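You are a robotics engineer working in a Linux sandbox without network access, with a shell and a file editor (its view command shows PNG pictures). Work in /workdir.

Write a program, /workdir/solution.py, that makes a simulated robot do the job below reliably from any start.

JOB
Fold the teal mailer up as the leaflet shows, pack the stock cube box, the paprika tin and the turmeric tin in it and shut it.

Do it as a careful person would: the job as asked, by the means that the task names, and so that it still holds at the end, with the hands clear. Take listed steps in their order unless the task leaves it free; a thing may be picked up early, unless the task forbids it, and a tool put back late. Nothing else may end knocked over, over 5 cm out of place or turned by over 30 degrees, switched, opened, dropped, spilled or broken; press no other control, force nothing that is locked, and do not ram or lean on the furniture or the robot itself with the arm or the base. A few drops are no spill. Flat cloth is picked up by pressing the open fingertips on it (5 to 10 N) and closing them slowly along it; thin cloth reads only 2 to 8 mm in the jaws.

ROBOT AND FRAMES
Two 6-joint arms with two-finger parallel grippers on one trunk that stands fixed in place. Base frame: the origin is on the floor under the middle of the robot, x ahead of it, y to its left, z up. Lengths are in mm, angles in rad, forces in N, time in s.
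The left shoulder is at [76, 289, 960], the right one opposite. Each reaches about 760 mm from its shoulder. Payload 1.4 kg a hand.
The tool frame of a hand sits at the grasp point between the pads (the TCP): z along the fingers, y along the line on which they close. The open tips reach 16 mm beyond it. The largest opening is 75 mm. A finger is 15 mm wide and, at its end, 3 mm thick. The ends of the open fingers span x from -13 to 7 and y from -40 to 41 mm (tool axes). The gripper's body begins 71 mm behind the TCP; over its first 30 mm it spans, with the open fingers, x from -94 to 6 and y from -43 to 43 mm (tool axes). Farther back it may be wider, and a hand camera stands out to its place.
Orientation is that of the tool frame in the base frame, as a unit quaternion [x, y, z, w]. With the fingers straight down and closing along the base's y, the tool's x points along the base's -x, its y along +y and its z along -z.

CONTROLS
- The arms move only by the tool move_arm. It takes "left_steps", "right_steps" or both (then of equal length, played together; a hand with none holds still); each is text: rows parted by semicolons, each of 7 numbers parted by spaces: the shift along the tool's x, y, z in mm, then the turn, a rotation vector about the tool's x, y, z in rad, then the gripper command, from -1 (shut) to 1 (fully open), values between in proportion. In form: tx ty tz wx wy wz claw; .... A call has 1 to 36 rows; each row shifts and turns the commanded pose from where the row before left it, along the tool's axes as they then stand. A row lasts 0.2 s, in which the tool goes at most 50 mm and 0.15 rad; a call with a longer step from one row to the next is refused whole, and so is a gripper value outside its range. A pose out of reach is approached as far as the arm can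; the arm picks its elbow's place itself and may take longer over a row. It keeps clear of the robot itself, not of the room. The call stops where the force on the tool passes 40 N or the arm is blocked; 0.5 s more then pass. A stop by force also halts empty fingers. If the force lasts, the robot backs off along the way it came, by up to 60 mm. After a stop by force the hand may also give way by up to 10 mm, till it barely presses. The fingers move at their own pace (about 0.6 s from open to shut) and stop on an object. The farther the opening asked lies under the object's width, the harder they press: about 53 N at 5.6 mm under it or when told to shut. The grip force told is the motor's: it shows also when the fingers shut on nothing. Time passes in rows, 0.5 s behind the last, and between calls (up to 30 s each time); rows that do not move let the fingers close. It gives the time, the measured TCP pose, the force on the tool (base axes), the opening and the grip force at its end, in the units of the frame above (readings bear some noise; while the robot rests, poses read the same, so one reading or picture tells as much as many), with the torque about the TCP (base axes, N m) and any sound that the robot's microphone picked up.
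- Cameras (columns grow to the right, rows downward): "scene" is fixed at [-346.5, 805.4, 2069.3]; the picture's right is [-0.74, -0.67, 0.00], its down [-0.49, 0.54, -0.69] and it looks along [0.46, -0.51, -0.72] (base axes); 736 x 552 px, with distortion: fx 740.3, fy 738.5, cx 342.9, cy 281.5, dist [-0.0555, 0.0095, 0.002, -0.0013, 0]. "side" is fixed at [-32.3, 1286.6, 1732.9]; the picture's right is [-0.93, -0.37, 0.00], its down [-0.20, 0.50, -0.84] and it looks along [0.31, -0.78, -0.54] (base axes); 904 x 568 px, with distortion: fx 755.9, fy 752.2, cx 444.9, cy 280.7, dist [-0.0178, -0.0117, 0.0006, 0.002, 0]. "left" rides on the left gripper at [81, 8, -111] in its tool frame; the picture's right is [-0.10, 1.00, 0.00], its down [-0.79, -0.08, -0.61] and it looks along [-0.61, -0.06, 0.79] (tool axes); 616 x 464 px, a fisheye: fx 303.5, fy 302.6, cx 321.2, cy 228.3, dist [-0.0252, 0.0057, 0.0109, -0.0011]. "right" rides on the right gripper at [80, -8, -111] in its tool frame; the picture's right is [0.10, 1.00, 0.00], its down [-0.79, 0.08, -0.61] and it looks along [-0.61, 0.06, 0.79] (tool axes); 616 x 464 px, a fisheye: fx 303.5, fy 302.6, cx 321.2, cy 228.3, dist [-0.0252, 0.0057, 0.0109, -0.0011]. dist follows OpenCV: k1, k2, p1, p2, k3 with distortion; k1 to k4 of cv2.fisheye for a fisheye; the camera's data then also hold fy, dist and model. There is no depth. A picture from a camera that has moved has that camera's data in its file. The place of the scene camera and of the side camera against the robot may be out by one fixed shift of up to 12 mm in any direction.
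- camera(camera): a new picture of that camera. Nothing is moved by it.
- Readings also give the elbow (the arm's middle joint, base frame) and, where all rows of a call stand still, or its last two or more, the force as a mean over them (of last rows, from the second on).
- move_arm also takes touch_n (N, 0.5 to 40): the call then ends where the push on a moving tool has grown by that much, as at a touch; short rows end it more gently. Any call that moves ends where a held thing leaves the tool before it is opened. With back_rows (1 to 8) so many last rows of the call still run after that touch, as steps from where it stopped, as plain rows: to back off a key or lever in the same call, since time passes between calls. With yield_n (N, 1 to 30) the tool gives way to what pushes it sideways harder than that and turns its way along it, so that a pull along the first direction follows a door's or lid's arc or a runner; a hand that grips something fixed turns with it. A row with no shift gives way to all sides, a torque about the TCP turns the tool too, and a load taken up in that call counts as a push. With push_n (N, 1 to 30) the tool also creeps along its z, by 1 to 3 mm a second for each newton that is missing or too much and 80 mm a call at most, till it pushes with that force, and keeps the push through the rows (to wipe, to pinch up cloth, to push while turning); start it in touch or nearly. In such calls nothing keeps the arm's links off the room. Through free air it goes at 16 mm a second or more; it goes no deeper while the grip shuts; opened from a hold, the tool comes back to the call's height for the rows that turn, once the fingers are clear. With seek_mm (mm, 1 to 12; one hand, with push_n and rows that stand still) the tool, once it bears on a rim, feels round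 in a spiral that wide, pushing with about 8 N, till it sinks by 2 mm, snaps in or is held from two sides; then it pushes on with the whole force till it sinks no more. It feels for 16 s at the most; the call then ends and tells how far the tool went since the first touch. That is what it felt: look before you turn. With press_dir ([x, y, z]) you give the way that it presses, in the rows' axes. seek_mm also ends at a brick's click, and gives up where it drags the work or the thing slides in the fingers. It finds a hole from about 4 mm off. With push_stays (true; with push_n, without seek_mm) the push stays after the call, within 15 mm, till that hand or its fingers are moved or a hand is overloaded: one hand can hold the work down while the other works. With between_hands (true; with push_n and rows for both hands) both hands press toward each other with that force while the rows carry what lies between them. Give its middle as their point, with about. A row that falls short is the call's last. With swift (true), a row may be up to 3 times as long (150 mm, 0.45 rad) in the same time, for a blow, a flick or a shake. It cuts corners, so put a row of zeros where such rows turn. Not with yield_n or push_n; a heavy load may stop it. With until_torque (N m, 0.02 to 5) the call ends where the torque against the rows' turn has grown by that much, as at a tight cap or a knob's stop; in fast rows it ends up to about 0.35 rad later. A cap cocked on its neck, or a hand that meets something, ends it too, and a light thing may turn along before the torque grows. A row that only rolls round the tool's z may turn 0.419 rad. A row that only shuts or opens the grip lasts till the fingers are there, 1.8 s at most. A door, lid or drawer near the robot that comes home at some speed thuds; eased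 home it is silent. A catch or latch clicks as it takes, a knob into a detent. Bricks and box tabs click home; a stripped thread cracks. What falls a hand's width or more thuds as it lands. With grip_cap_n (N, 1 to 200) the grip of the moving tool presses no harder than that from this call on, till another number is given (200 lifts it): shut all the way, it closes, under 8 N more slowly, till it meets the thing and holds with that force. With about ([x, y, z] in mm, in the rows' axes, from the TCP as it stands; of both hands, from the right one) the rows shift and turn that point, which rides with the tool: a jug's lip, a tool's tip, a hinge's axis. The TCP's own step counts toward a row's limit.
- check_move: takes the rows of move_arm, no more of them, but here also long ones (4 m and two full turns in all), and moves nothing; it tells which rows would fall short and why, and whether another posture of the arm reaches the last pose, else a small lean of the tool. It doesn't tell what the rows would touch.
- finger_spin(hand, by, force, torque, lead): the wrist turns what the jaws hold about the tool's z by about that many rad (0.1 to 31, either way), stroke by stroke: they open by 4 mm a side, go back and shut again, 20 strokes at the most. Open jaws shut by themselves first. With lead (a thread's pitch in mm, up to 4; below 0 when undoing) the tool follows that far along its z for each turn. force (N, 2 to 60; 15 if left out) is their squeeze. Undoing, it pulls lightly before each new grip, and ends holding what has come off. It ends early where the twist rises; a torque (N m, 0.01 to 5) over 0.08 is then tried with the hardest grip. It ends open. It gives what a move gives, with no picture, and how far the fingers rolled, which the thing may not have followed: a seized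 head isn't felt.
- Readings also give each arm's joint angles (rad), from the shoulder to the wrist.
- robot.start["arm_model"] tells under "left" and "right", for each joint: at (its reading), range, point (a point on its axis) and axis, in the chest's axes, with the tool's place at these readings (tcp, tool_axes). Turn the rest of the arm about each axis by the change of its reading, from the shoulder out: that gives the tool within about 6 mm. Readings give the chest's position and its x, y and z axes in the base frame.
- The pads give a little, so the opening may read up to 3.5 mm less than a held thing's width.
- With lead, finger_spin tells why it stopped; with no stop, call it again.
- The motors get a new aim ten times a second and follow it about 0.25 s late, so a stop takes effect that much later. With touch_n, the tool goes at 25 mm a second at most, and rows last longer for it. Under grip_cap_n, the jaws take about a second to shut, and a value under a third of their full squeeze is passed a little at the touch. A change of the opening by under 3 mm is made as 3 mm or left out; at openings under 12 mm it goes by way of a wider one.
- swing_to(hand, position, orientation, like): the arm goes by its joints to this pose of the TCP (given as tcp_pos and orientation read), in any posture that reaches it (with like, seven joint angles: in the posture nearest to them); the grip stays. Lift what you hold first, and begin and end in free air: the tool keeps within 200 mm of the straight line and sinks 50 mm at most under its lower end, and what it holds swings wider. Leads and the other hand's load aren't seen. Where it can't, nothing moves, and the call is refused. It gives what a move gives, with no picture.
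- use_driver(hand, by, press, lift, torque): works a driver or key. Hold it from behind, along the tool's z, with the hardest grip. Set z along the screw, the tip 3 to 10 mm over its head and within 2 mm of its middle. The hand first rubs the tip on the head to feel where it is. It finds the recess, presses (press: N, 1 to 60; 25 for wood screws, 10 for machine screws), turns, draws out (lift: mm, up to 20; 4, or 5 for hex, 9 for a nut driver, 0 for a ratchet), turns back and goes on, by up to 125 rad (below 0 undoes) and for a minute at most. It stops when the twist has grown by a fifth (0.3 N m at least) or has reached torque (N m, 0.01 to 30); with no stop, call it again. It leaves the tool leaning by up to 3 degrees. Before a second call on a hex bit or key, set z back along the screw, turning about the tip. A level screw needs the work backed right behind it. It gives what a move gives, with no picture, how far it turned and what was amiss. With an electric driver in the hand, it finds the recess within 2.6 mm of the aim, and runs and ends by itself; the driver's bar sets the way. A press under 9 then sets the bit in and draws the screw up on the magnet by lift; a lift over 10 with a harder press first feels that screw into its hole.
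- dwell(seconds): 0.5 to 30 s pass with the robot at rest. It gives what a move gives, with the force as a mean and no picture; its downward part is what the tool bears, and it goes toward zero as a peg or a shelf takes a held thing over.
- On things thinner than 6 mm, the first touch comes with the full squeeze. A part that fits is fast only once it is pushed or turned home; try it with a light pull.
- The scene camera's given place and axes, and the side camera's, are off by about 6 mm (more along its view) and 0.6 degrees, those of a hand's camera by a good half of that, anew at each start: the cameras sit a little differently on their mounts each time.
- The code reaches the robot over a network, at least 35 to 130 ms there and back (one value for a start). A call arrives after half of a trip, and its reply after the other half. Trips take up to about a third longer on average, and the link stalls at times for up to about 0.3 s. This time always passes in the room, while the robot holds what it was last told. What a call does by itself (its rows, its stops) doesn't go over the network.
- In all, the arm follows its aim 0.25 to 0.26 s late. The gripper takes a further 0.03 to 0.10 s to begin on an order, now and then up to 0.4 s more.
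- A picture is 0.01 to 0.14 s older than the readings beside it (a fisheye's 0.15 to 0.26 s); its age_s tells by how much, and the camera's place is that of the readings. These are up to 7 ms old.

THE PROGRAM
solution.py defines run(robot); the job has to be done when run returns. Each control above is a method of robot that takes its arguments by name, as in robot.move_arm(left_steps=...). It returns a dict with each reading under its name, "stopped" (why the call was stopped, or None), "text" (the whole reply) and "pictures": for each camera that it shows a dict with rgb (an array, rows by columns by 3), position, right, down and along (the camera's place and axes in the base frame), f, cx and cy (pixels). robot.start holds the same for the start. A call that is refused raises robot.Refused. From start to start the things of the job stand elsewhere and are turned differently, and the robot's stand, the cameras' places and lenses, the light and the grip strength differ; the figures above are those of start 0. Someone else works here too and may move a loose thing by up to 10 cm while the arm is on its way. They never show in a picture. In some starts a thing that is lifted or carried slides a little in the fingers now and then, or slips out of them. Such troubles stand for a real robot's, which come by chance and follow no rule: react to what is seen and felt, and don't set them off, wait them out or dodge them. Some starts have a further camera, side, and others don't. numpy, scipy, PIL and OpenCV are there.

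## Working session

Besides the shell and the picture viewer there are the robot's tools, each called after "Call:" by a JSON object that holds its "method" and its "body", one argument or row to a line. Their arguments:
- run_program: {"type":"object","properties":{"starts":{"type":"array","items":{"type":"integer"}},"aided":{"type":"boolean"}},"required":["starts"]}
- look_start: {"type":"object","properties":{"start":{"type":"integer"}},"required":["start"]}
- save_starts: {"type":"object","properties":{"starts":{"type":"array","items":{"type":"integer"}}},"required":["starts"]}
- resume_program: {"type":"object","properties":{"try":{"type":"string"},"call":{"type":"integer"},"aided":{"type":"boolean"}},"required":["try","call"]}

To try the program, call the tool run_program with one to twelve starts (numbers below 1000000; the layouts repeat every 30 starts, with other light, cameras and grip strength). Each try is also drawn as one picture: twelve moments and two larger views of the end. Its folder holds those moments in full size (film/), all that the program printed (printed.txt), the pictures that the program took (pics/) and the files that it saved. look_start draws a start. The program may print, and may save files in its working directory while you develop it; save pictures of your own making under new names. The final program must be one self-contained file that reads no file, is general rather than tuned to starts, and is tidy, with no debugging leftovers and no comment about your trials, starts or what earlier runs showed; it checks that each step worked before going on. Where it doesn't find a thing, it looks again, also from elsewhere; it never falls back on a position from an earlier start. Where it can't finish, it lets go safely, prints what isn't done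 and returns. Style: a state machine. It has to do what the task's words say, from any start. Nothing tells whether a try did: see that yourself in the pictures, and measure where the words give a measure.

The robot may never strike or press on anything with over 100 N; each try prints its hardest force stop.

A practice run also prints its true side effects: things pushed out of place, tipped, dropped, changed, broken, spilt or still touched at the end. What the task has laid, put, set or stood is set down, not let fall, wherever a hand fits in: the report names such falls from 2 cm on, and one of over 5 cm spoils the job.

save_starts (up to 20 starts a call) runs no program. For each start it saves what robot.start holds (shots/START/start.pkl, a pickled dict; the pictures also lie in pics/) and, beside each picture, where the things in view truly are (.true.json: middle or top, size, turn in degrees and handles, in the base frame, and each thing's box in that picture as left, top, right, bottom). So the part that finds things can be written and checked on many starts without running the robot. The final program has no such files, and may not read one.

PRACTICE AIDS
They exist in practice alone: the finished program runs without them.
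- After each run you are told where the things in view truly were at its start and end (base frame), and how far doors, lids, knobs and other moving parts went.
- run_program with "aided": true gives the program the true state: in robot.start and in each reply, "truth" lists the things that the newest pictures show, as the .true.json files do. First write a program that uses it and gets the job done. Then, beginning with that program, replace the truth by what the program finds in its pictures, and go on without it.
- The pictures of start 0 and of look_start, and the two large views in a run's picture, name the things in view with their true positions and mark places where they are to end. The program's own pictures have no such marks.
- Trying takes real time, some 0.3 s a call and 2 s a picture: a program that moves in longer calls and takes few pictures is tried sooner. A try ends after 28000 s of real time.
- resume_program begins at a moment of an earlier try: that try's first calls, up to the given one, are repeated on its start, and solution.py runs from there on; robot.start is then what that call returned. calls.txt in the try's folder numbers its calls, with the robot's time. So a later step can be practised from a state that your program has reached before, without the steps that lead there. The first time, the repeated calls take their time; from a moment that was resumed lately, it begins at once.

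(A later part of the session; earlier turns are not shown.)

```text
truly, at the end (base frame, mm): teal mailer middle [425.0, 99.0, 742.0], turned -103.0 degrees; stock cube box middle [576.0, -178.0, 762.0], turned -78.0 degrees; teal mailer inside top [429.0, 98.0, 743.0], turned -103.0 degrees; paprika tin middle [493.0, -195.0, 762.0], turned -78.0 degrees; turmeric tin middle [410.0, -212.0, 762.0], turned -78.0 degrees; teal mailer right outer wall middle [396.0, -25.0, 742.0], turned to 0.5 degrees (shut 90.0, open 0.0); teal mailer right front ear middle [313.0, 0.0, 742.0], turned to 0.0 degrees (shut 90.0, open 0.0); teal mailer right wall top middle [389.0, -57.0, 742.0], turned to 0.0 degrees (shut 90.0, open 0.0); teal mailer left front ear middle [367.0, 236.0, 742.0], turned to 0.1 degrees (shut 90.0, open 0.0); teal mailer right inner wall middle [382.0, -88.0, 742.0], turned to -0.0 degrees (shut 90.0, open 0.0); teal mailer right back ear middle [482.0, -38.0, 746.0], turned to 0.3 degrees (shut 90.0, open 0.0); teal mailer left outer wall middle [453.0, 223.0, 742.0], turned to 0.0 degrees (shut 90.0, open 0.0); teal mailer front wall middle [339.0, 119.0, 742.0], turned to 0.5 degrees (shut 90.0, open 0.0); teal mailer left wall top middle [461.0, 255.0, 742.0], turned to 0.0 degrees (shut 90.0, open 0.0); teal mailer left inner wall middle [468.0, 286.0, 742.0], turned to -0.0 degrees (shut 90.0, open 0.0); teal mailer back wall middle [510.0, 79.0, 747.0], turned to 10.0 degrees (shut 90.0, open 0.0)
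truly, parts that move: teal mailer right front ear turns from 90 (shut) to 0 (open) degrees: -0 at the start, -0 to -0 on the way, 0 at the end; teal mailer front wall turns from 90 (shut) to 0 (open) degrees: 0 at the start, 0 to 0.5 on the way, 0.5 at the end; teal mailer right outer wall turns from 90 (shut) to 0 (open) degrees: -0 at the start, -0 to 0.5 on the way, 0.5 at the end; teal mailer right wall top turns from 90 (shut) to 0 (open) degrees: 0 at the start, 0 to 0 on the way, 0 at the end; teal mailer right inner wall turns from 90 (shut) to 0 (open) degrees: 0 at the start, 0 to 0 on the way, -0 at the end; teal mailer right back ear turns from 90 (shut) to 0 (open) degrees: 0 at the start, 0 to 0.3 on the way, 0.3 at the end; teal mailer left front ear turns from 90 (shut) to 0 (open) degrees: -0 at the start, -0 to 0.1 on the way, 0.1 at the end; teal mailer back wall turns from 90 (shut) to 0 (open) degrees: -0 at the start, -0.1 to 34.4 on the way, 10 at the end
{'lift the left wing': 4, 'raise the back wall': 4} shifts 10 mishaps 3 end at raise the back wall (415.6,93.0,-13.4) B=9 lid=-1 flap=-1 eLB=-1 oL=-1 oR=-1 tL=1 tR=-1 iL=1 iR=4 wL=39 wR=1

start 50: the program ran to its end; ended at 408 s after 240 calls; force stops 0; side effects: none; picture: runs/088_start50/film.png
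truly, at the start (base frame, mm): teal mailer middle [403.0, 194.0, 741.0], turned -43.0 degrees; stock cube box middle [586.0, -135.0, 762.0], turned -51.0 degrees; teal mailer inside top [405.0, 197.0, 743.0], turned -43.0 degrees; paprika tin middle [520.0, -188.0, 762.0], turned -51.0 degrees; turmeric tin middle [454.0, -241.0, 762.0], turned -51.0 degrees; teal mailer front wall middle [343.0, 130.0, 741.0], turned to 0.0 degrees (shut 90.0, open 0.0); teal mailer left front ear middle [255.0, 213.0, 741.0], turned to -0.0 degrees (shut 90.0, open 0.0); teal mailer right front ear middle [432.0, 48.0, 741.0], turned to -0.0 degrees (shut 90.0, open 0.0); teal mailer left outer wall middle [309.0, 281.0, 741.0], turned to -0.0 degrees (shut 90.0, open 0.0); teal mailer left wall top middle [285.0, 303.0, 741.0], turned to 0.0 degrees (shut 90.0, open 0.0); teal mailer left inner wall middle [262.0, 324.0, 741.0], turned to 0.0 degrees (shut 90.0, open 0.0); goods board middle [520.0, -188.0, 746.0], turned -51.0 degrees; teal mailer right outer wall middle [496.0, 107.0, 741.0], turned to -0.0 degrees (shut 90.0, open 0.0); teal mailer back wall middle [463.0, 259.0, 741.0], turned to -0.0 degrees (shut 90.0, open 0.0); teal mailer right wall top middle [520.0, 85.0, 741.0], turned to 0.0 degrees (shut 90.0, open 0.0); teal mailer left back ear middle [373.0, 340.0, 741.0], turned to 0.0 degrees (shut 90.0, open 0.0)
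truly, at the end (base frame, mm): teal mailer middle [399.0, 185.0, 742.0], turned -56.0 degrees; stock cube box middle [586.0, -135.0, 762.0], turned -51.0 degrees; teal mailer inside top [402.0, 187.0, 743.0], turned -56.0 degrees; paprika tin middle [520.0, -188.0, 762.0], turned -51.0 degrees; turmeric tin middle [454.0, -241.0, 762.0], turned -51.0 degrees; teal mailer left outer wall middle [327.0, 290.0, 742.0], turned to 0.0 degrees (shut 90.0, open 0.0); teal mailer left wall top middle [309.0, 317.0, 742.0], turned to -0.0 degrees (shut 90.0, open 0.0); teal mailer left front ear middle [259.0, 236.0, 742.0], turned to 0.1 degrees (shut 90.0, open 0.0); teal mailer left inner wall middle [291.0, 343.0, 742.0], turned to -0.0 degrees (shut 90.0, open 0.0); teal mailer right front ear middle [396.0, 36.0, 742.0], turned to 0.7 degrees (shut 90.0, open 0.0); teal mailer front wall middle [327.0, 136.0, 742.0], turned to 0.2 degrees (shut 90.0, open 0.0); teal mailer left back ear middle [403.0, 334.0, 742.0], turned to 0.2 degrees (shut 90.0, open 0.0); teal mailer right outer wall middle [471.0, 80.0, 742.0], turned to 0.2 degrees (shut 90.0, open 0.0); teal mailer right wall top middle [489.0, 53.0, 742.0], turned to 0.0 degrees (shut 90.0, open 0.0); teal mailer right inner wall middle [507.0, 27.0, 742.0], turned to 0.0 degrees (shut 90.0, open 0.0); teal mailer back wall middle [472.0, 235.0, 742.0], turned to -0.0 degrees (shut 90.0, open 0.0)
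truly, parts that move: teal mailer front wall turns from 90 (shut) to 0 (open) degrees: 0 at the start, 0 to 0.2 on the way, 0.2 at the end; teal mailer left front ear turns from 90 (shut) to 0 (open) degrees: -0 at the start, -0 to 0.1 on the way, 0.1 at the end; teal mailer right front ear turns from 90 (shut) to 0 (open) degrees: -0 at the start, -0 to 0.7 on the way, 0.7 at the end; teal mailer left outer wall turns from 90 (shut) to 0 (open) degrees: -0 at the start, -0 to 0.1 on the way, 0 at the end; teal mailer left wall top turns from 90 (shut) to 0 (open) degrees: 0 at the start, 0 to 0 on the way, -0 at the end; teal mailer left inner wall turns from 90 (shut) to 0 (open) degrees: 0 at the start, 0 to 0 on the way, -0 at the end; teal mailer right outer wall turns from 90 (shut) to 0 (open) degrees: -0 at the start, -0 to 0.7 on the way, 0.2 at the end; teal mailer back wall turns from 90 (shut) to 0 (open) degrees: -0 at the start, -0.1 to 0.6 on the way, -0 at the end
SHORT ["right hand out of reach, approached as far as the arm can: row 21 (row 21: the arm can't take that pose from this posture; short by 12.0 mm and 0.052 rad)"]
{'raise the back wall': 4} shifts 7 mishaps 7 end at raise the back wall (392.8,186.7,34.3) lid=1 eLF=-2 eRF=1 eRB=1 tL=1 tR=-1 iL=-2 iR=3 wL=13 wR=1

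start 56: the program ran to its end; ended at 783 s after 339 calls; force stops 0; side effects: none; picture: runs/088_start56/film.png
truly, at the start (base frame, mm): teal mailer middle [318.0, -35.0, 741.0], turned -96.0 degrees; stock cube box middle [397.0, -356.0, 762.0], turned 123.0 degrees; teal mailer inside top [322.0, -35.0, 743.0], turned -96.0 degrees; paprika tin middle [468.0, -310.0, 762.0], turned 123.0 degrees; turmeric tin middle [539.0, -264.0, 762.0], turned 123.0 degrees; teal mailer front wall middle [231.0, -26.0, 741.0], turned to 0.0 degrees (shut 90.0, open 0.0); teal mailer left front ear middle [245.0, 95.0, 741.0], turned to -0.0 degrees (shut 90.0, open 0.0); teal mailer left outer wall middle [332.0, 92.0, 741.0], turned to -0.0 degrees (shut 90.0, open 0.0); goods board middle [468.0, -310.0, 746.0], turned 123.0 degrees; teal mailer left wall top middle [335.0, 124.0, 741.0], turned to 0.0 degrees (shut 90.0, open 0.0); teal mailer left inner wall middle [338.0, 156.0, 741.0], turned to 0.0 degrees (shut 90.0, open 0.0); teal mailer right inner wall middle [298.0, -226.0, 741.0], turned to 0.0 degrees (shut 90.0, open 0.0); teal mailer back wall middle [406.0, -44.0, 741.0], turned to -0.0 degrees (shut 90.0, open 0.0); teal mailer left back ear middle [417.0, 76.0, 741.0], turned to 0.0 degrees (shut 90.0, open 0.0); teal mailer right wall top middle [301.0, -194.0, 741.0], turned to 0.0 degrees (shut 90.0, open 0.0); teal mailer right front ear middle [219.0, -146.0, 741.0], turned to -0.0 degrees (shut 90.0, open 0.0)
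truly, at the end (base frame, mm): teal mailer middle [512.0, 42.0, 741.0], turned -119.0 degrees; stock cube box middle [397.0, -356.0, 762.0], turned 123.0 degrees; teal mailer inside top [516.0, 40.0, 743.0], turned -119.0 degrees; paprika tin middle [468.0, -310.0, 762.0], turned 123.0 degrees; turmeric tin middle [539.0, -264.0, 762.0], turned 123.0 degrees; goods board middle [468.0, -310.0, 746.0], turned 123.0 degrees; teal mailer left front ear middle [505.0, 178.0, 770.0], turned to -38.1 degrees (shut 90.0, open 0.0); red lead middle [556.0, -510.0, 743.0]; teal mailer right inner wall middle [419.0, -126.0, 742.0], turned to -0.0 degrees (shut 90.0, open 0.0); teal mailer right wall top middle [434.0, -98.0, 742.0], turned to -0.1 degrees (shut 90.0, open 0.0); teal mailer front wall middle [463.0, 69.0, 770.0], turned to 94.3 degrees (shut 90.0, open 0.0); teal mailer right lid wing middle [514.0, -84.0, 858.0], turned to -0.2 degrees (shut 90.0, open 0.0); teal mailer left inner wall middle [606.0, 209.0, 742.0], turned to -0.0 degrees (shut 90.0, open 0.0); teal mailer left wall top middle [590.0, 181.0, 742.0], turned to -0.0 degrees (shut 90.0, open 0.0); teal mailer right outer wall middle [450.0, -70.0, 742.0], turned to 0.6 degrees (shut 90.0, open 0.0); teal mailer left outer wall middle [574.0, 153.0, 742.0], turned to 0.5 degrees (shut 90.0, open 0.0)
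truly, parts that move: teal mailer front wall turns from 90 (shut) to 0 (open) degrees: 0 at the start, 0 to 158.1 on the way, 94.3 at the end; teal mailer left front ear turns from 90 (shut) to 0 (open) degrees: -0 at the start, -69 to 0.7 on the way, -38.1 at the end; teal mailer left outer wall turns from 90 (shut) to 0 (open) degrees: -0 at the start, -0 to 1.1 on the way, 0.5 at the end; teal mailer left wall top turns from 90 (shut) to 0 (open) degrees: 0 at the start, 0 to 0 on the way, -0 at the end; teal mailer left inner wall turns from 90 (shut) to 0 (open) degrees: 0 at the start, 0 to 0 on the way, -0 at the end; teal mailer right inner wall turns from 90 (shut) to 0 (open) degrees: 0 at the start, 0 to 0 on the way, -0 at the end; teal mailer back wall turns from 90 (shut) to 0 (open) degrees: -0 at the start, -0.1 to 155.9 on the way, 87.9 at the end; teal mailer left back ear turns from 90 (shut) to 0 (open) degrees: 0 at the start, -54.6 to 0.3 on the way, -29.8 at the end
Not done: turn the left back ear in, and all that follows it. Last trouble: the mailer cannot be moved.
{'set the front wall': 2, 'turn the left back ear in': 3} shifts 8 mishaps 8 end at turn the left back ear in (515.2,50.4,-28.4) F=93 B=88 flap=2 eLF=-39 eRF=-38 eLB=-29 eRB=-32 oL=-2 oR=-2 tL=1 tR=1 iL=4 iR=3 wL=20 wR=-2

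start 32: the program ran to its end; ended at 729 s after 309 calls; force stops 0; side effects: none; picture: runs/088_start32/film.png
truly, at the start (base frame, mm): teal mailer middle [439.0, 197.0, 741.0], turned -80.0 degrees; stock cube box middle [432.0, -128.0, 762.0], turned 68.0 degrees; teal mailer inside top [443.0, 197.0, 743.0], turned -80.0 degrees; paprika tin middle [511.0, -159.0, 762.0], turned 68.0 degrees; turmeric tin middle [590.0, -191.0, 762.0], turned 68.0 degrees; teal mailer front wall middle [353.0, 181.0, 741.0], turned to 0.0 degrees (shut 90.0, open 0.0); teal mailer right front ear middle [376.0, 62.0, 741.0], turned to -0.0 degrees (shut 90.0, open 0.0); teal mailer left front ear middle [332.0, 300.0, 741.0], turned to -0.0 degrees (shut 90.0, open 0.0); teal mailer right outer wall middle [462.0, 71.0, 741.0], turned to -0.0 degrees (shut 90.0, open 0.0); teal mailer left outer wall middle [417.0, 322.0, 741.0], turned to -0.0 degrees (shut 90.0, open 0.0); teal mailer right wall top middle [468.0, 39.0, 741.0], turned to 0.0 degrees (shut 90.0, open 0.0); teal mailer back wall middle [526.0, 212.0, 741.0], turned to -0.0 degrees (shut 90.0, open 0.0); teal mailer left wall top middle [411.0, 354.0, 741.0], turned to 0.0 degrees (shut 90.0, open 0.0); teal mailer right inner wall middle [474.0, 8.0, 741.0], turned to 0.0 degrees (shut 90.0, open 0.0); teal mailer right back ear middle [546.0, 93.0, 741.0], turned to 0.0 degrees (shut 90.0, open 0.0); teal mailer left back ear middle [503.0, 331.0, 741.0], turned to 0.0 degrees (shut 90.0, open 0.0)
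truly, at the end (base frame, mm): teal mailer middle [337.0, 128.0, 741.0], turned -92.0 degrees; stock cube box middle [432.0, -128.0, 762.0], turned 68.0 degrees; teal mailer inside top [341.0, 128.0, 743.0], turned -92.0 degrees; paprika tin middle [511.0, -159.0, 762.0], turned 68.0 degrees; turmeric tin middle [590.0, -191.0, 762.0], turned 68.0 degrees; teal mailer left lid wing middle [383.0, 232.0, 857.0], turned to 28.1 degrees (shut 90.0, open 0.0); teal mailer left inner wall middle [345.0, 320.0, 742.0], turned to -0.0 degrees (shut 90.0, open 0.0); teal mailer left front ear middle [258.0, 253.0, 754.0], turned to 0.5 degrees (shut 90.0, open 0.0); teal mailer left wall top middle [343.0, 288.0, 742.0], turned to 0.0 degrees (shut 90.0, open 0.0); teal mailer left outer wall middle [342.0, 256.0, 742.0], turned to 0.0 degrees (shut 90.0, open 0.0); teal mailer left back ear middle [411.0, 243.0, 770.0], turned to -28.8 degrees (shut 90.0, open 0.0); teal mailer tuck flap middle [384.0, 126.0, 939.0], turned to -1.4 degrees (shut 90.0, open 0.0); teal mailer lid middle [388.0, 126.0, 857.0], turned to -0.5 degrees (shut 90.0, open 0.0); teal mailer front wall middle [252.0, 132.0, 754.0], turned to 26.7 degrees (shut 90.0, open 0.0); teal mailer back wall middle [394.0, 126.0, 771.0], turned to 93.7 degrees (shut 90.0, open 0.0); goods board middle [511.0, -159.0, 746.0], turned 68.0 degrees
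truly, parts that move: teal mailer front wall turns from 90 (shut) to 0 (open) degrees: 0 at the start, 0 to 51.2 on the way, 26.7 at the end; teal mailer right front ear turns from 90 (shut) to 0 (open) degrees: -0 at the start, -0 to 0.1 on the way, 0 at the end; teal mailer left front ear turns from 90 (shut) to 0 (open) degrees: -0 at the start, -0 to 0.6 on the way, 0.5 at the end; teal mailer right outer wall turns from 90 (shut) to 0 (open) degrees: -0 at the start, -0 to 0.6 on the way, 0.1 at the end; teal mailer left outer wall turns from 90 (shut) to 0 (open) degrees: -0 at the start, -0 to 1.5 on the way, 0 at the end; teal mailer right wall top turns from 90 (shut) to 0 (open) degrees: 0 at the start, -0.1 to 0 on the way, -0.1 at the end; teal mailer back wall turns from 90 (shut) to 0 (open) degrees: -0 at the start, -0.1 to 155.5 on the way, 93.7 at the end; teal mailer left wall top turns from 90 (shut) to 0 (open) degrees: 0 at the start, 0 to 0 on the way, 0 at the end
Not done: set the front wall, and all that follows it. Last trouble: the mailer cannot be moved.
{'raise the back wall': 2, 'set the front wall': 3} shifts 9 mishaps 8 end at set the front wall (345.8,125.8,-2.8) F=24 B=93 eLF=2 eLB=-28 eRB=-30 oL=-1 oR=-1 tR=1 iR=1 wL=29 wR=1

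start 39: the program ran to its end; ended at 345 s after 174 calls; force stops 0; side effects: none; picture: runs/088_start39/film.png
truly, at the start (base frame, mm): teal mailer middle [472.0, 160.0, 741.0], turned -84.0 degrees; stock cube box middle [548.0, -142.0, 762.0], turned 93.0 degrees; teal mailer inside top [476.0, 160.0, 743.0], turned -84.0 degrees; paprika tin middle [633.0, -138.0, 762.0], turned 93.0 degrees; turmeric tin middle [718.0, -133.0, 762.0], turned 93.0 degrees; teal mailer front wall middle [385.0, 151.0, 741.0], turned to 0.0 degrees (shut 90.0, open 0.0); teal mailer left front ear middle [374.0, 271.0, 741.0], turned to -0.0 degrees (shut 90.0, open 0.0); teal mailer left outer wall middle [459.0, 287.0, 741.0], turned to -0.0 degrees (shut 90.0, open 0.0); teal mailer left wall top middle [456.0, 319.0, 741.0], turned to 0.0 degrees (shut 90.0, open 0.0); teal mailer right front ear middle [399.0, 30.0, 741.0], turned to -0.0 degrees (shut 90.0, open 0.0); teal mailer left inner wall middle [452.0, 351.0, 741.0], turned to 0.0 degrees (shut 90.0, open 0.0); teal mailer right outer wall middle [486.0, 33.0, 741.0], turned to -0.0 degrees (shut 90.0, open 0.0); teal mailer back wall middle [560.0, 169.0, 741.0], turned to -0.0 degrees (shut 90.0, open 0.0); teal mailer left back ear middle [546.0, 289.0, 741.0], turned to 0.0 degrees (shut 90.0, open 0.0); teal mailer right wall top middle [489.0, 1.0, 741.0], turned to 0.0 degrees (shut 90.0, open 0.0); teal mailer right back ear middle [571.0, 49.0, 741.0], turned to 0.0 degrees (shut 90.0, open 0.0)
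truly, at the end (base frame, mm): teal mailer middle [464.0, 140.0, 741.0], turned -93.0 degrees; stock cube box middle [548.0, -142.0, 762.0], turned 93.0 degrees; teal mailer inside top [468.0, 139.0, 743.0], turned -93.0 degrees; paprika tin middle [633.0, -138.0, 762.0], turned 93.0 degrees; turmeric tin middle [718.0, -133.0, 762.0], turned 93.0 degrees; teal mailer left front ear middle [384.0, 266.0, 742.0], turned to 0.1 degrees (shut 90.0, open 0.0); teal mailer left inner wall middle [475.0, 331.0, 742.0], turned to 0.0 degrees (shut 90.0, open 0.0); teal mailer left wall top middle [473.0, 299.0, 742.0], turned to 0.0 degrees (shut 90.0, open 0.0); teal mailer left outer wall middle [471.0, 267.0, 742.0], turned to 0.0 degrees (shut 90.0, open 0.0); teal mailer front wall middle [376.0, 145.0, 742.0], turned to 0.4 degrees (shut 90.0, open 0.0); teal mailer left back ear middle [556.0, 255.0, 749.0], turned to 0.2 degrees (shut 90.0, open 0.0); teal mailer right inner wall middle [452.0, -52.0, 743.0], turned to -0.0 degrees (shut 90.0, open 0.0); teal mailer back wall middle [551.0, 135.0, 749.0], turned to 15.1 degrees (shut 90.0, open 0.0); teal mailer left lid wing middle [638.0, 232.0, 785.0], turned to 43.2 degrees (shut 90.0, open 0.0); teal mailer right front ear middle [370.0, 24.0, 742.0], turned to 0.0 degrees (shut 90.0, open 0.0)
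truly, parts that move: teal mailer front wall turns from 90 (shut) to 0 (open) degrees: 0 at the start, 0 to 0.4 on the way, 0.4 at the end; teal mailer left front ear turns from 90 (shut) to 0 (open) degrees: -0 at the start, -0 to 0.1 on the way, 0.1 at the end; teal mailer left outer wall turns from 90 (shut) to 0 (open) degrees: -0 at the start, -0 to 0.2 on the way, 0 at the end; teal mailer left wall top turns from 90 (shut) to 0 (open) degrees: 0 at the start, 0 to 0 on the way, 0 at the end; teal mailer right front ear turns from 90 (shut) to 0 (open) degrees: -0 at the start, -0 to -0 on the way, 0 at the end; teal mailer left inner wall turns from 90 (shut) to 0 (open) degrees: 0 at the start, 0 to 0 on the way, 0 at the end; teal mailer right outer wall turns from 90 (shut) to 0 (open) degrees: -0 at the start, -0 to 0.7 on the way, 0.6 at the end; teal mailer back wall turns from 90 (shut) to 0 (open) degrees: -0 at the start, -0.1 to 52 on the way, 15.1 at the end
Not done: raise the back wall, and all that follows it. Last trouble: the mailer cannot be moved.
{'raise the back wall': 3} shifts 7 mishaps 8 end at raise the back wall (458.9,131.0,-4.9) B=15 flap=1 eRB=1 oL=-1 tL=4 tR=1 iL=-2 iR=1 wL=44 wR=1

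start 46: the program ran to its end; ended at 598 s after 299 calls; force stops 0; side effects: none; picture: runs/088_start46/film.png
truly, at the start (base frame, mm): teal mailer middle [491.0, 245.0, 741.0], turned -88.0 degrees; stock cube box middle [659.0, -113.0, 762.0], turned -101.0 degrees; teal mailer inside top [495.0, 245.0, 743.0], turned -88.0 degrees; paprika tin middle [576.0, -98.0, 762.0], turned -101.0 degrees; turmeric tin middle [492.0, -82.0, 762.0], turned -101.0 degrees; teal mailer right front ear middle [408.0, 121.0, 741.0], turned to -0.0 degrees (shut 90.0, open 0.0); teal mailer front wall middle [403.0, 242.0, 741.0], turned to 0.0 degrees (shut 90.0, open 0.0); teal mailer right outer wall middle [495.0, 117.0, 741.0], turned to -0.0 degrees (shut 90.0, open 0.0); teal mailer right wall top middle [496.0, 85.0, 741.0], turned to 0.0 degrees (shut 90.0, open 0.0); teal mailer right inner wall middle [497.0, 53.0, 741.0], turned to 0.0 degrees (shut 90.0, open 0.0); teal mailer left front ear middle [400.0, 363.0, 741.0], turned to -0.0 degrees (shut 90.0, open 0.0); teal mailer left outer wall middle [487.0, 372.0, 741.0], turned to -0.0 degrees (shut 90.0, open 0.0); teal mailer right back ear middle [581.0, 127.0, 741.0], turned to 0.0 degrees (shut 90.0, open 0.0); teal mailer back wall middle [579.0, 248.0, 741.0], turned to -0.0 degrees (shut 90.0, open 0.0); teal mailer left wall top middle [486.0, 405.0, 741.0], turned to 0.0 degrees (shut 90.0, open 0.0); teal mailer left inner wall middle [485.0, 436.0, 741.0], turned to 0.0 degrees (shut 90.0, open 0.0)
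truly, at the end (base frame, mm): teal mailer middle [428.0, 229.0, 741.0], turned -76.0 degrees; stock cube box middle [659.0, -113.0, 762.0], turned -101.0 degrees; teal mailer inside top [432.0, 230.0, 743.0], turned -76.0 degrees; paprika tin middle [576.0, -98.0, 762.0], turned -101.0 degrees; turmeric tin middle [492.0, -82.0, 762.0], turned -101.0 degrees; teal mailer left front ear middle [315.0, 325.0, 742.0], turned to 0.0 degrees (shut 90.0, open 0.0); teal mailer left inner wall middle [382.0, 415.0, 742.0], turned to -0.0 degrees (shut 90.0, open 0.0); teal mailer left wall top middle [390.0, 384.0, 742.0], turned to 0.0 degrees (shut 90.0, open 0.0); teal mailer left outer wall middle [397.0, 353.0, 742.0], turned to 0.3 degrees (shut 90.0, open 0.0); teal mailer front wall middle [343.0, 208.0, 742.0], turned to 0.2 degrees (shut 90.0, open 0.0); teal mailer left back ear middle [483.0, 367.0, 742.0], turned to 0.3 degrees (shut 90.0, open 0.0); teal mailer back wall middle [514.0, 250.0, 742.0], turned to 0.0 degrees (shut 90.0, open 0.0); teal mailer left lid wing middle [573.0, 375.0, 750.0], turned to 23.0 degrees (shut 90.0, open 0.0); teal mailer right front ear middle [373.0, 90.0, 742.0], turned to 0.4 degrees (shut 90.0, open 0.0); teal mailer right outer wall middle [459.0, 105.0, 742.0], turned to 0.1 degrees (shut 90.0, open 0.0); teal mailer lid middle [598.0, 271.0, 741.0], turned to -0.0 degrees (shut 90.0, open 0.0)
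truly, parts that move: teal mailer right front ear turns from 90 (shut) to 0 (open) degrees: -0 at the start, -0 to 0.4 on the way, 0.4 at the end; teal mailer front wall turns from 90 (shut) to 0 (open) degrees: 0 at the start, 0 to 0.3 on the way, 0.2 at the end; teal mailer right outer wall turns from 90 (shut) to 0 (open) degrees: -0 at the start, -0 to 0.4 on the way, 0.1 at the end; teal mailer right wall top turns from 90 (shut) to 0 (open) degrees: 0 at the start, 0 to 0 on the way, -0 at the end; teal mailer right inner wall turns from 90 (shut) to 0 (open) degrees: 0 at the start, 0 to 0 on the way, -0 at the end; teal mailer left front ear turns from 90 (shut) to 0 (open) degrees: -0 at the start, -0 to -0 on the way, 0 at the end; teal mailer left outer wall turns from 90 (shut) to 0 (open) degrees: -0 at the start, -0 to 0.5 on the way, 0.3 at the end; teal mailer right back ear turns from 90 (shut) to 0 (open) degrees: 0 at the start, 0 to 0.3 on the way, 0.3 at the end
SHORT ["right hand out of reach, approached as far as the arm can: row 18 (row 18: the arm can't take that pose from this posture; short by 5.0 mm and 0.017 rad)"]
SHORT ["right hand out of reach, approached as far as the arm can: row 22 (row 22: the arm can't take that pose from this posture; short by 8.0 mm and 0.017 rad)"]
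SHORT ["right hand out of reach, approached as far as the arm can: row 19 (row 19: the arm can't take that pose from this posture; short by 4.0 mm and 0.017 rad)"]
Not done: raise the back wall, and all that follows it. Last trouble: right hand out of reach, approached as far as the arm can: row 19 (row 19: the arm can't take that pose from this posture; short by 4.0 mm and 0.017 rad).
{'raise the back wall': 4} shifts 6 mishaps 8 end at raise the back wall (423.6,232.7,14.4) lid=1 eRF=1 oL=-1 oR=-1 tL=3 iL=-2 iR=2 wL=24

start 52: the program ran to its end; ended at 913 s after 438 calls; force stops 0; side effects: none; picture: runs/088_start52/film.png
truly, at the start (base frame, mm): teal mailer middle [338.0, 110.0, 741.0], turned -130.0 degrees; stock cube box middle [368.0, -221.0, 762.0], turned 17.0 degrees; teal mailer inside top [341.0, 107.0, 743.0], turned -130.0 degrees; paprika tin middle [393.0, -303.0, 762.0], turned 17.0 degrees; turmeric tin middle [418.0, -384.0, 762.0], turned 17.0 degrees; goods board middle [393.0, -303.0, 746.0], turned 17.0 degrees; teal mailer right outer wall middle [256.0, 12.0, 741.0], turned to -0.0 degrees (shut 90.0, open 0.0); teal mailer right wall top middle [235.0, -13.0, 741.0], turned to 0.0 degrees (shut 90.0, open 0.0); teal mailer right front ear middle [194.0, 73.0, 741.0], turned to -0.0 degrees (shut 90.0, open 0.0); teal mailer right inner wall middle [215.0, -37.0, 741.0], turned to 0.0 degrees (shut 90.0, open 0.0); teal mailer right back ear middle [327.0, -39.0, 741.0], turned to 0.0 degrees (shut 90.0, open 0.0); teal mailer front wall middle [271.0, 166.0, 741.0], turned to 0.0 degrees (shut 90.0, open 0.0); teal mailer back wall middle [405.0, 53.0, 741.0], turned to -0.0 degrees (shut 90.0, open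 0.0); teal mailer right lid wing middle [403.0, -86.0, 741.0], turned to 0.0 degrees (shut 90.0, open 0.0); teal mailer lid middle [472.0, -2.0, 741.0], turned to -0.0 degrees (shut 90.0, open 0.0); teal mailer left outer wall middle [420.0, 208.0, 741.0], turned to -0.0 degrees (shut 90.0, open 0.0)
truly, at the end (base frame, mm): teal mailer middle [515.0, 132.0, 741.0], turned -110.0 degrees; stock cube box middle [368.0, -221.0, 762.0], turned 17.0 degrees; teal mailer inside top [519.0, 131.0, 743.0], turned -110.0 degrees; paprika tin middle [393.0, -303.0, 762.0], turned 17.0 degrees; turmeric tin middle [418.0, -384.0, 762.0], turned 17.0 degrees; teal mailer tuck flap middle [576.0, 110.0, 940.0], turned to 0.6 degrees (shut 90.0, open 0.0); teal mailer right lid wing middle [537.0, 9.0, 858.0], turned to 0.0 degrees (shut 90.0, open 0.0); teal mailer lid middle [574.0, 111.0, 857.0], turned to 0.5 degrees (shut 90.0, open 0.0); teal mailer left lid wing middle [604.0, 214.0, 858.0], turned to 21.0 degrees (shut 90.0, open 0.0); teal mailer right front ear middle [397.0, 47.0, 756.0], turned to -0.1 degrees (shut 90.0, open 0.0); teal mailer left front ear middle [479.0, 274.0, 756.0], turned to 0.8 degrees (shut 90.0, open 0.0); teal mailer right back ear middle [544.0, -3.0, 769.0], turned to -30.5 degrees (shut 90.0, open 0.0); teal mailer front wall middle [437.0, 161.0, 757.0], turned to 32.0 degrees (shut 90.0, open 0.0); teal mailer right outer wall middle [472.0, 13.0, 742.0], turned to 0.2 degrees (shut 90.0, open 0.0); teal mailer right wall top middle [461.0, -18.0, 742.0], turned to -0.0 degrees (shut 90.0, open 0.0); teal mailer right inner wall middle [450.0, -48.0, 742.0], turned to -0.0 degrees (shut 90.0, open 0.0)
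truly, parts that move: teal mailer right outer wall turns from 90 (shut) to 0 (open) degrees: -0 at the start, -0 to 2.2 on the way, 0.2 at the end; teal mailer right wall top turns from 90 (shut) to 0 (open) degrees: 0 at the start, 0 to 0 on the way, -0 at the end; teal mailer right front ear turns from 90 (shut) to 0 (open) degrees: -0 at the start, -0.1 to -0 on the way, -0.1 at the end; teal mailer right inner wall turns from 90 (shut) to 0 (open) degrees: 0 at the start, 0 to 0 on the way, -0 at the end; teal mailer right back ear turns from 90 (shut) to 0 (open) degrees: 0 at the start, -56.1 to 0 on the way, -30.5 at the end; teal mailer front wall turns from 90 (shut) to 0 (open) degrees: 0 at the start, 0 to 60.4 on the way, 32 at the end; teal mailer back wall turns from 90 (shut) to 0 (open) degrees: -0 at the start, -0.1 to 155.3 on the way, 88 at the end; teal mailer right lid wing turns from 90 (shut) to 0 (open) degrees: 0 at the start, 0 to 0.2 on the way, 0 at the end
SHORT ['right hand out of reach, approached as far as the arm can: row 8 (row 8: the arm would meet the other arm; short by 14.0 mm and 0.0 rad)']
SHORT ['left hand out of reach, approached as far as the arm can: row 4 (row 4: the arm would meet the other arm; short by 11.0 mm and 0.017 rad)']
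SHORT ['right hand out of reach, approached as far as the arm can: row 4 (row 4: the arm would meet the other arm; short by 17.0 mm and 0.0 rad)']
SHORT ['right hand out of reach, approached as far as the arm can: row 4 (row 4: the arm would meet the other arm; short by 15.0 mm and 0.0 rad)']
SHORT ['right hand out of reach, approached as far as the arm can: row 4 (row 4: the arm would meet the other arm; short by 19.0 mm and 0.017 rad)']
SHORT ['right hand out of reach, approached as far as the arm can: row 1 (row 1: the arm would meet the other arm; short by 3.0 mm and 0.0 rad)']
SHORT ['right hand out of reach, approached as far as the arm can: row 18 (row 18: joint 4 at its end (1 is at the shoulder); short by 9.0 mm and 0.035 rad)']
{'set the back wall': 2, 'set the front wall': 4} shifts 7 mishaps 4 end at set the front wall (519.4,129.5,-20.3) F=32 B=87 flap=2 eLF=1 eLB=-23 eRB=-31 oR=1 tL=-3 tR=-4 iL=3 iR=3 wL=20

start 37: the program ran to its end; ended at 1663 s after 838 calls; force stops 0; side effects: none; picture: runs/088_start37/film.png
truly, at the start (base frame, mm): teal mailer middle [440.0, 37.0, 741.0], turned -68.0 degrees; stock cube box middle [542.0, -317.0, 762.0], turned -112.0 degrees; teal mailer inside top [444.0, 39.0, 743.0], turned -68.0 degrees; paprika tin middle [464.0, -285.0, 762.0], turned -112.0 degrees; turmeric tin middle [385.0, -253.0, 762.0], turned -112.0 degrees; teal mailer front wall middle [359.0, 4.0, 741.0], turned to 0.0 degrees (shut 90.0, open 0.0); goods board middle [464.0, -285.0, 746.0], turned -112.0 degrees; teal mailer left front ear middle [314.0, 116.0, 741.0], turned to -0.0 degrees (shut 90.0, open 0.0); teal mailer right front ear middle [406.0, -108.0, 741.0], turned to -0.0 degrees (shut 90.0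, open 0.0); teal mailer left outer wall middle [392.0, 155.0, 741.0], turned to -0.0 degrees (shut 90.0, open 0.0); teal mailer left wall top middle [379.0, 185.0, 741.0], turned to 0.0 degrees (shut 90.0, open 0.0); teal mailer left inner wall middle [367.0, 215.0, 741.0], turned to 0.0 degrees (shut 90.0, open 0.0); teal mailer right outer wall middle [488.0, -81.0, 741.0], turned to -0.0 degrees (shut 90.0, open 0.0); teal mailer right inner wall middle [513.0, -140.0, 741.0], turned to 0.0 degrees (shut 90.0, open 0.0); teal mailer back wall middle [522.0, 71.0, 741.0], turned to -0.0 degrees (shut 90.0, open 0.0); teal mailer right wall top middle [501.0, -111.0, 741.0], turned to 0.0 degrees (shut 90.0, open 0.0)
truly, at the end (base frame, mm): teal mailer left wall top middle [422.0, 171.0, 800.0], turned to 82.7 degrees (shut 90.0, open 0.0); teal mailer right wall top middle [435.0, -19.0, 800.0], turned to 82.2 degrees (shut 90.0, open 0.0); teal mailer lid middle [429.0, 76.0, 797.0], turned to 91.2 degrees (shut 90.0, open 0.0); teal mailer left lid wing middle [423.0, 159.0, 776.0], turned to 99.0 degrees (shut 90.0, open 0.0); teal mailer left inner wall middle [422.0, 167.0, 772.0], turned to 96.5 degrees (shut 90.0, open 0.0); teal mailer right lid wing middle [435.0, -9.0, 776.0], turned to 94.8 degrees (shut 90.0, open 0.0); teal mailer left outer wall middle [422.0, 174.0, 771.0], turned to 89.6 degrees (shut 90.0, open 0.0); teal mailer right inner wall middle [435.0, -15.0, 772.0], turned to 97.1 degrees (shut 90.0, open 0.0); teal mailer right outer wall middle [436.0, -23.0, 771.0], turned to 89.6 degrees (shut 90.0, open 0.0); teal mailer front wall middle [369.0, 71.0, 770.0], turned to 89.3 degrees (shut 90.0, open 0.0); teal mailer tuck flap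 middle [372.0, 72.0, 769.0], turned to 88.3 degrees (shut 90.0, open 0.0); teal mailer back wall middle [487.0, 80.0, 771.0], turned to 91.1 degrees (shut 90.0, open 0.0); goods board middle [464.0, -285.0, 746.0], turned -112.0 degrees
truly, parts that move: teal mailer front wall turns from 90 (shut) to 0 (open) degrees: 0 at the start, 0 to 155.4 on the way, 89.3 at the end; teal mailer left front ear turns from 90 (shut) to 0 (open) degrees: -0 at the start, -56.3 to 146.7 on the way, 89.5 at the end; teal mailer right front ear turns from 90 (shut) to 0 (open) degrees: -0 at the start, -60.5 to 144.7 on the way, 89.5 at the end; teal mailer left outer wall turns from 90 (shut) to 0 (open) degrees: -0 at the start, -0 to 90.4 on the way, 89.6 at the end; teal mailer left wall top turns from 90 (shut) to 0 (open) degrees: 0 at the start, -0.1 to 98.9 on the way, 82.7 at the end; teal mailer left inner wall turns from 90 (shut) to 0 (open) degrees: 0 at the start, -0.1 to 106.4 on the way, 96.5 at the end; teal mailer right outer wall turns from 90 (shut) to 0 (open) degrees: -0 at the start, -0 to 90.4 on the way, 89.6 at the end; teal mailer right inner wall turns from 90 (shut) to 0 (open) degrees: 0 at the start, -0.1 to 107.9 on the way, 97.1 at the end
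SHORT ['right hand out of reach, approached as far as the arm can: row 21 (row 21: joint 4 at its end (1 is at the shoulder); short by 11.0 mm and 0.017 rad)']
{'raise the back wall': 2, 'set the front wall': 2, 'flatten the left wing': 2, 'fold the right wing': 2, 'pack the stock cube box': 2} shifts 3 mishaps 3 end at None (426.7,77.1,3.7) F=88 B=91 lid=90 flap=86 eLF=85 eRF=84 eLB=83 eRB=83 oL=96 oR=89 tL=79 tR=79 iL=101 iR=101 wL=74 wR=74
```

```bash
cd /workdir; ls; wc -l src/*.py; cat lg.sh seg.sh mk.sh
```

```text
e.py
g1.py
g2.py
g3.py
guard_data.pkl
guard_fit.pkl
lay.py
lg.sh
lib.py
mk.sh
mont.py
off.py
old
parts.py
pics
pr.sh
r1.py
rect.py
runs
seg.sh
shots
solution.py
src
start0
sub.py
summ.py
top.py
vis.py
vt.py
x_cal.py
x_dev.py
x_f.py
x_pin2.py
x_pin3.py
x_pinch.py
x_util.py
   178 src/a_geom.py
   131 src/b_cam.py
   178 src/c_arm.py
    84 src/d_flat.py
   122 src/e_model.py
   254 src/f_room.py
   351 src/g_hands.py
   375 src/h_folds.py
    58 src/i_goods.py
   122 src/j_pack.py
   190 src/k_judge.py
   200 src/l_look.py
   116 src/m_job.py
     4 src/n_run.py
    56 src/z_dev.py
  2419 total
#!/bin/bash
# lg.sh run : brief log
grep -E "^==|TROUBLE|plan |calib|judged 0.[0-6]|after [2-9]|ERR\(.*\) .*:" runs/$1/log.txt | awk '/^==/{printf "\n%s |",$0;next} /plan there/{printf " there %s %s (%s %s %s)",$3,$4,$(NF-2),$(NF-1),$NF;next} /plan/{printf " %s %s",$2,$3;next} /ERR/{sub(/.*ERR/,"ERR");gsub(/ [A-Za-z]*=[-0-9]*| M\(.*\)/,"")} {printf " %s",$0}' | sed 's/ real[0-9]*//; s/== //; s/ the / /' | cut -c1-230; echo
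#!/bin/bash
# seg.sh run call [count] : log of the step that begins at a call
awk -v c="[$2]" -v n=${3:-1} '/^==/{if(index($0,c))on=1; if(on&&k++>=n)exit} on' runs/$1/log.txt | sed 's/ real[0-9]*//' | cut -c1-190
#!/bin/bash
# mk.sh exp.py : experiment program = library + aids + experiment
cat src/[a-y]_*.py src/z_dev.py "$@" > solution.py
```

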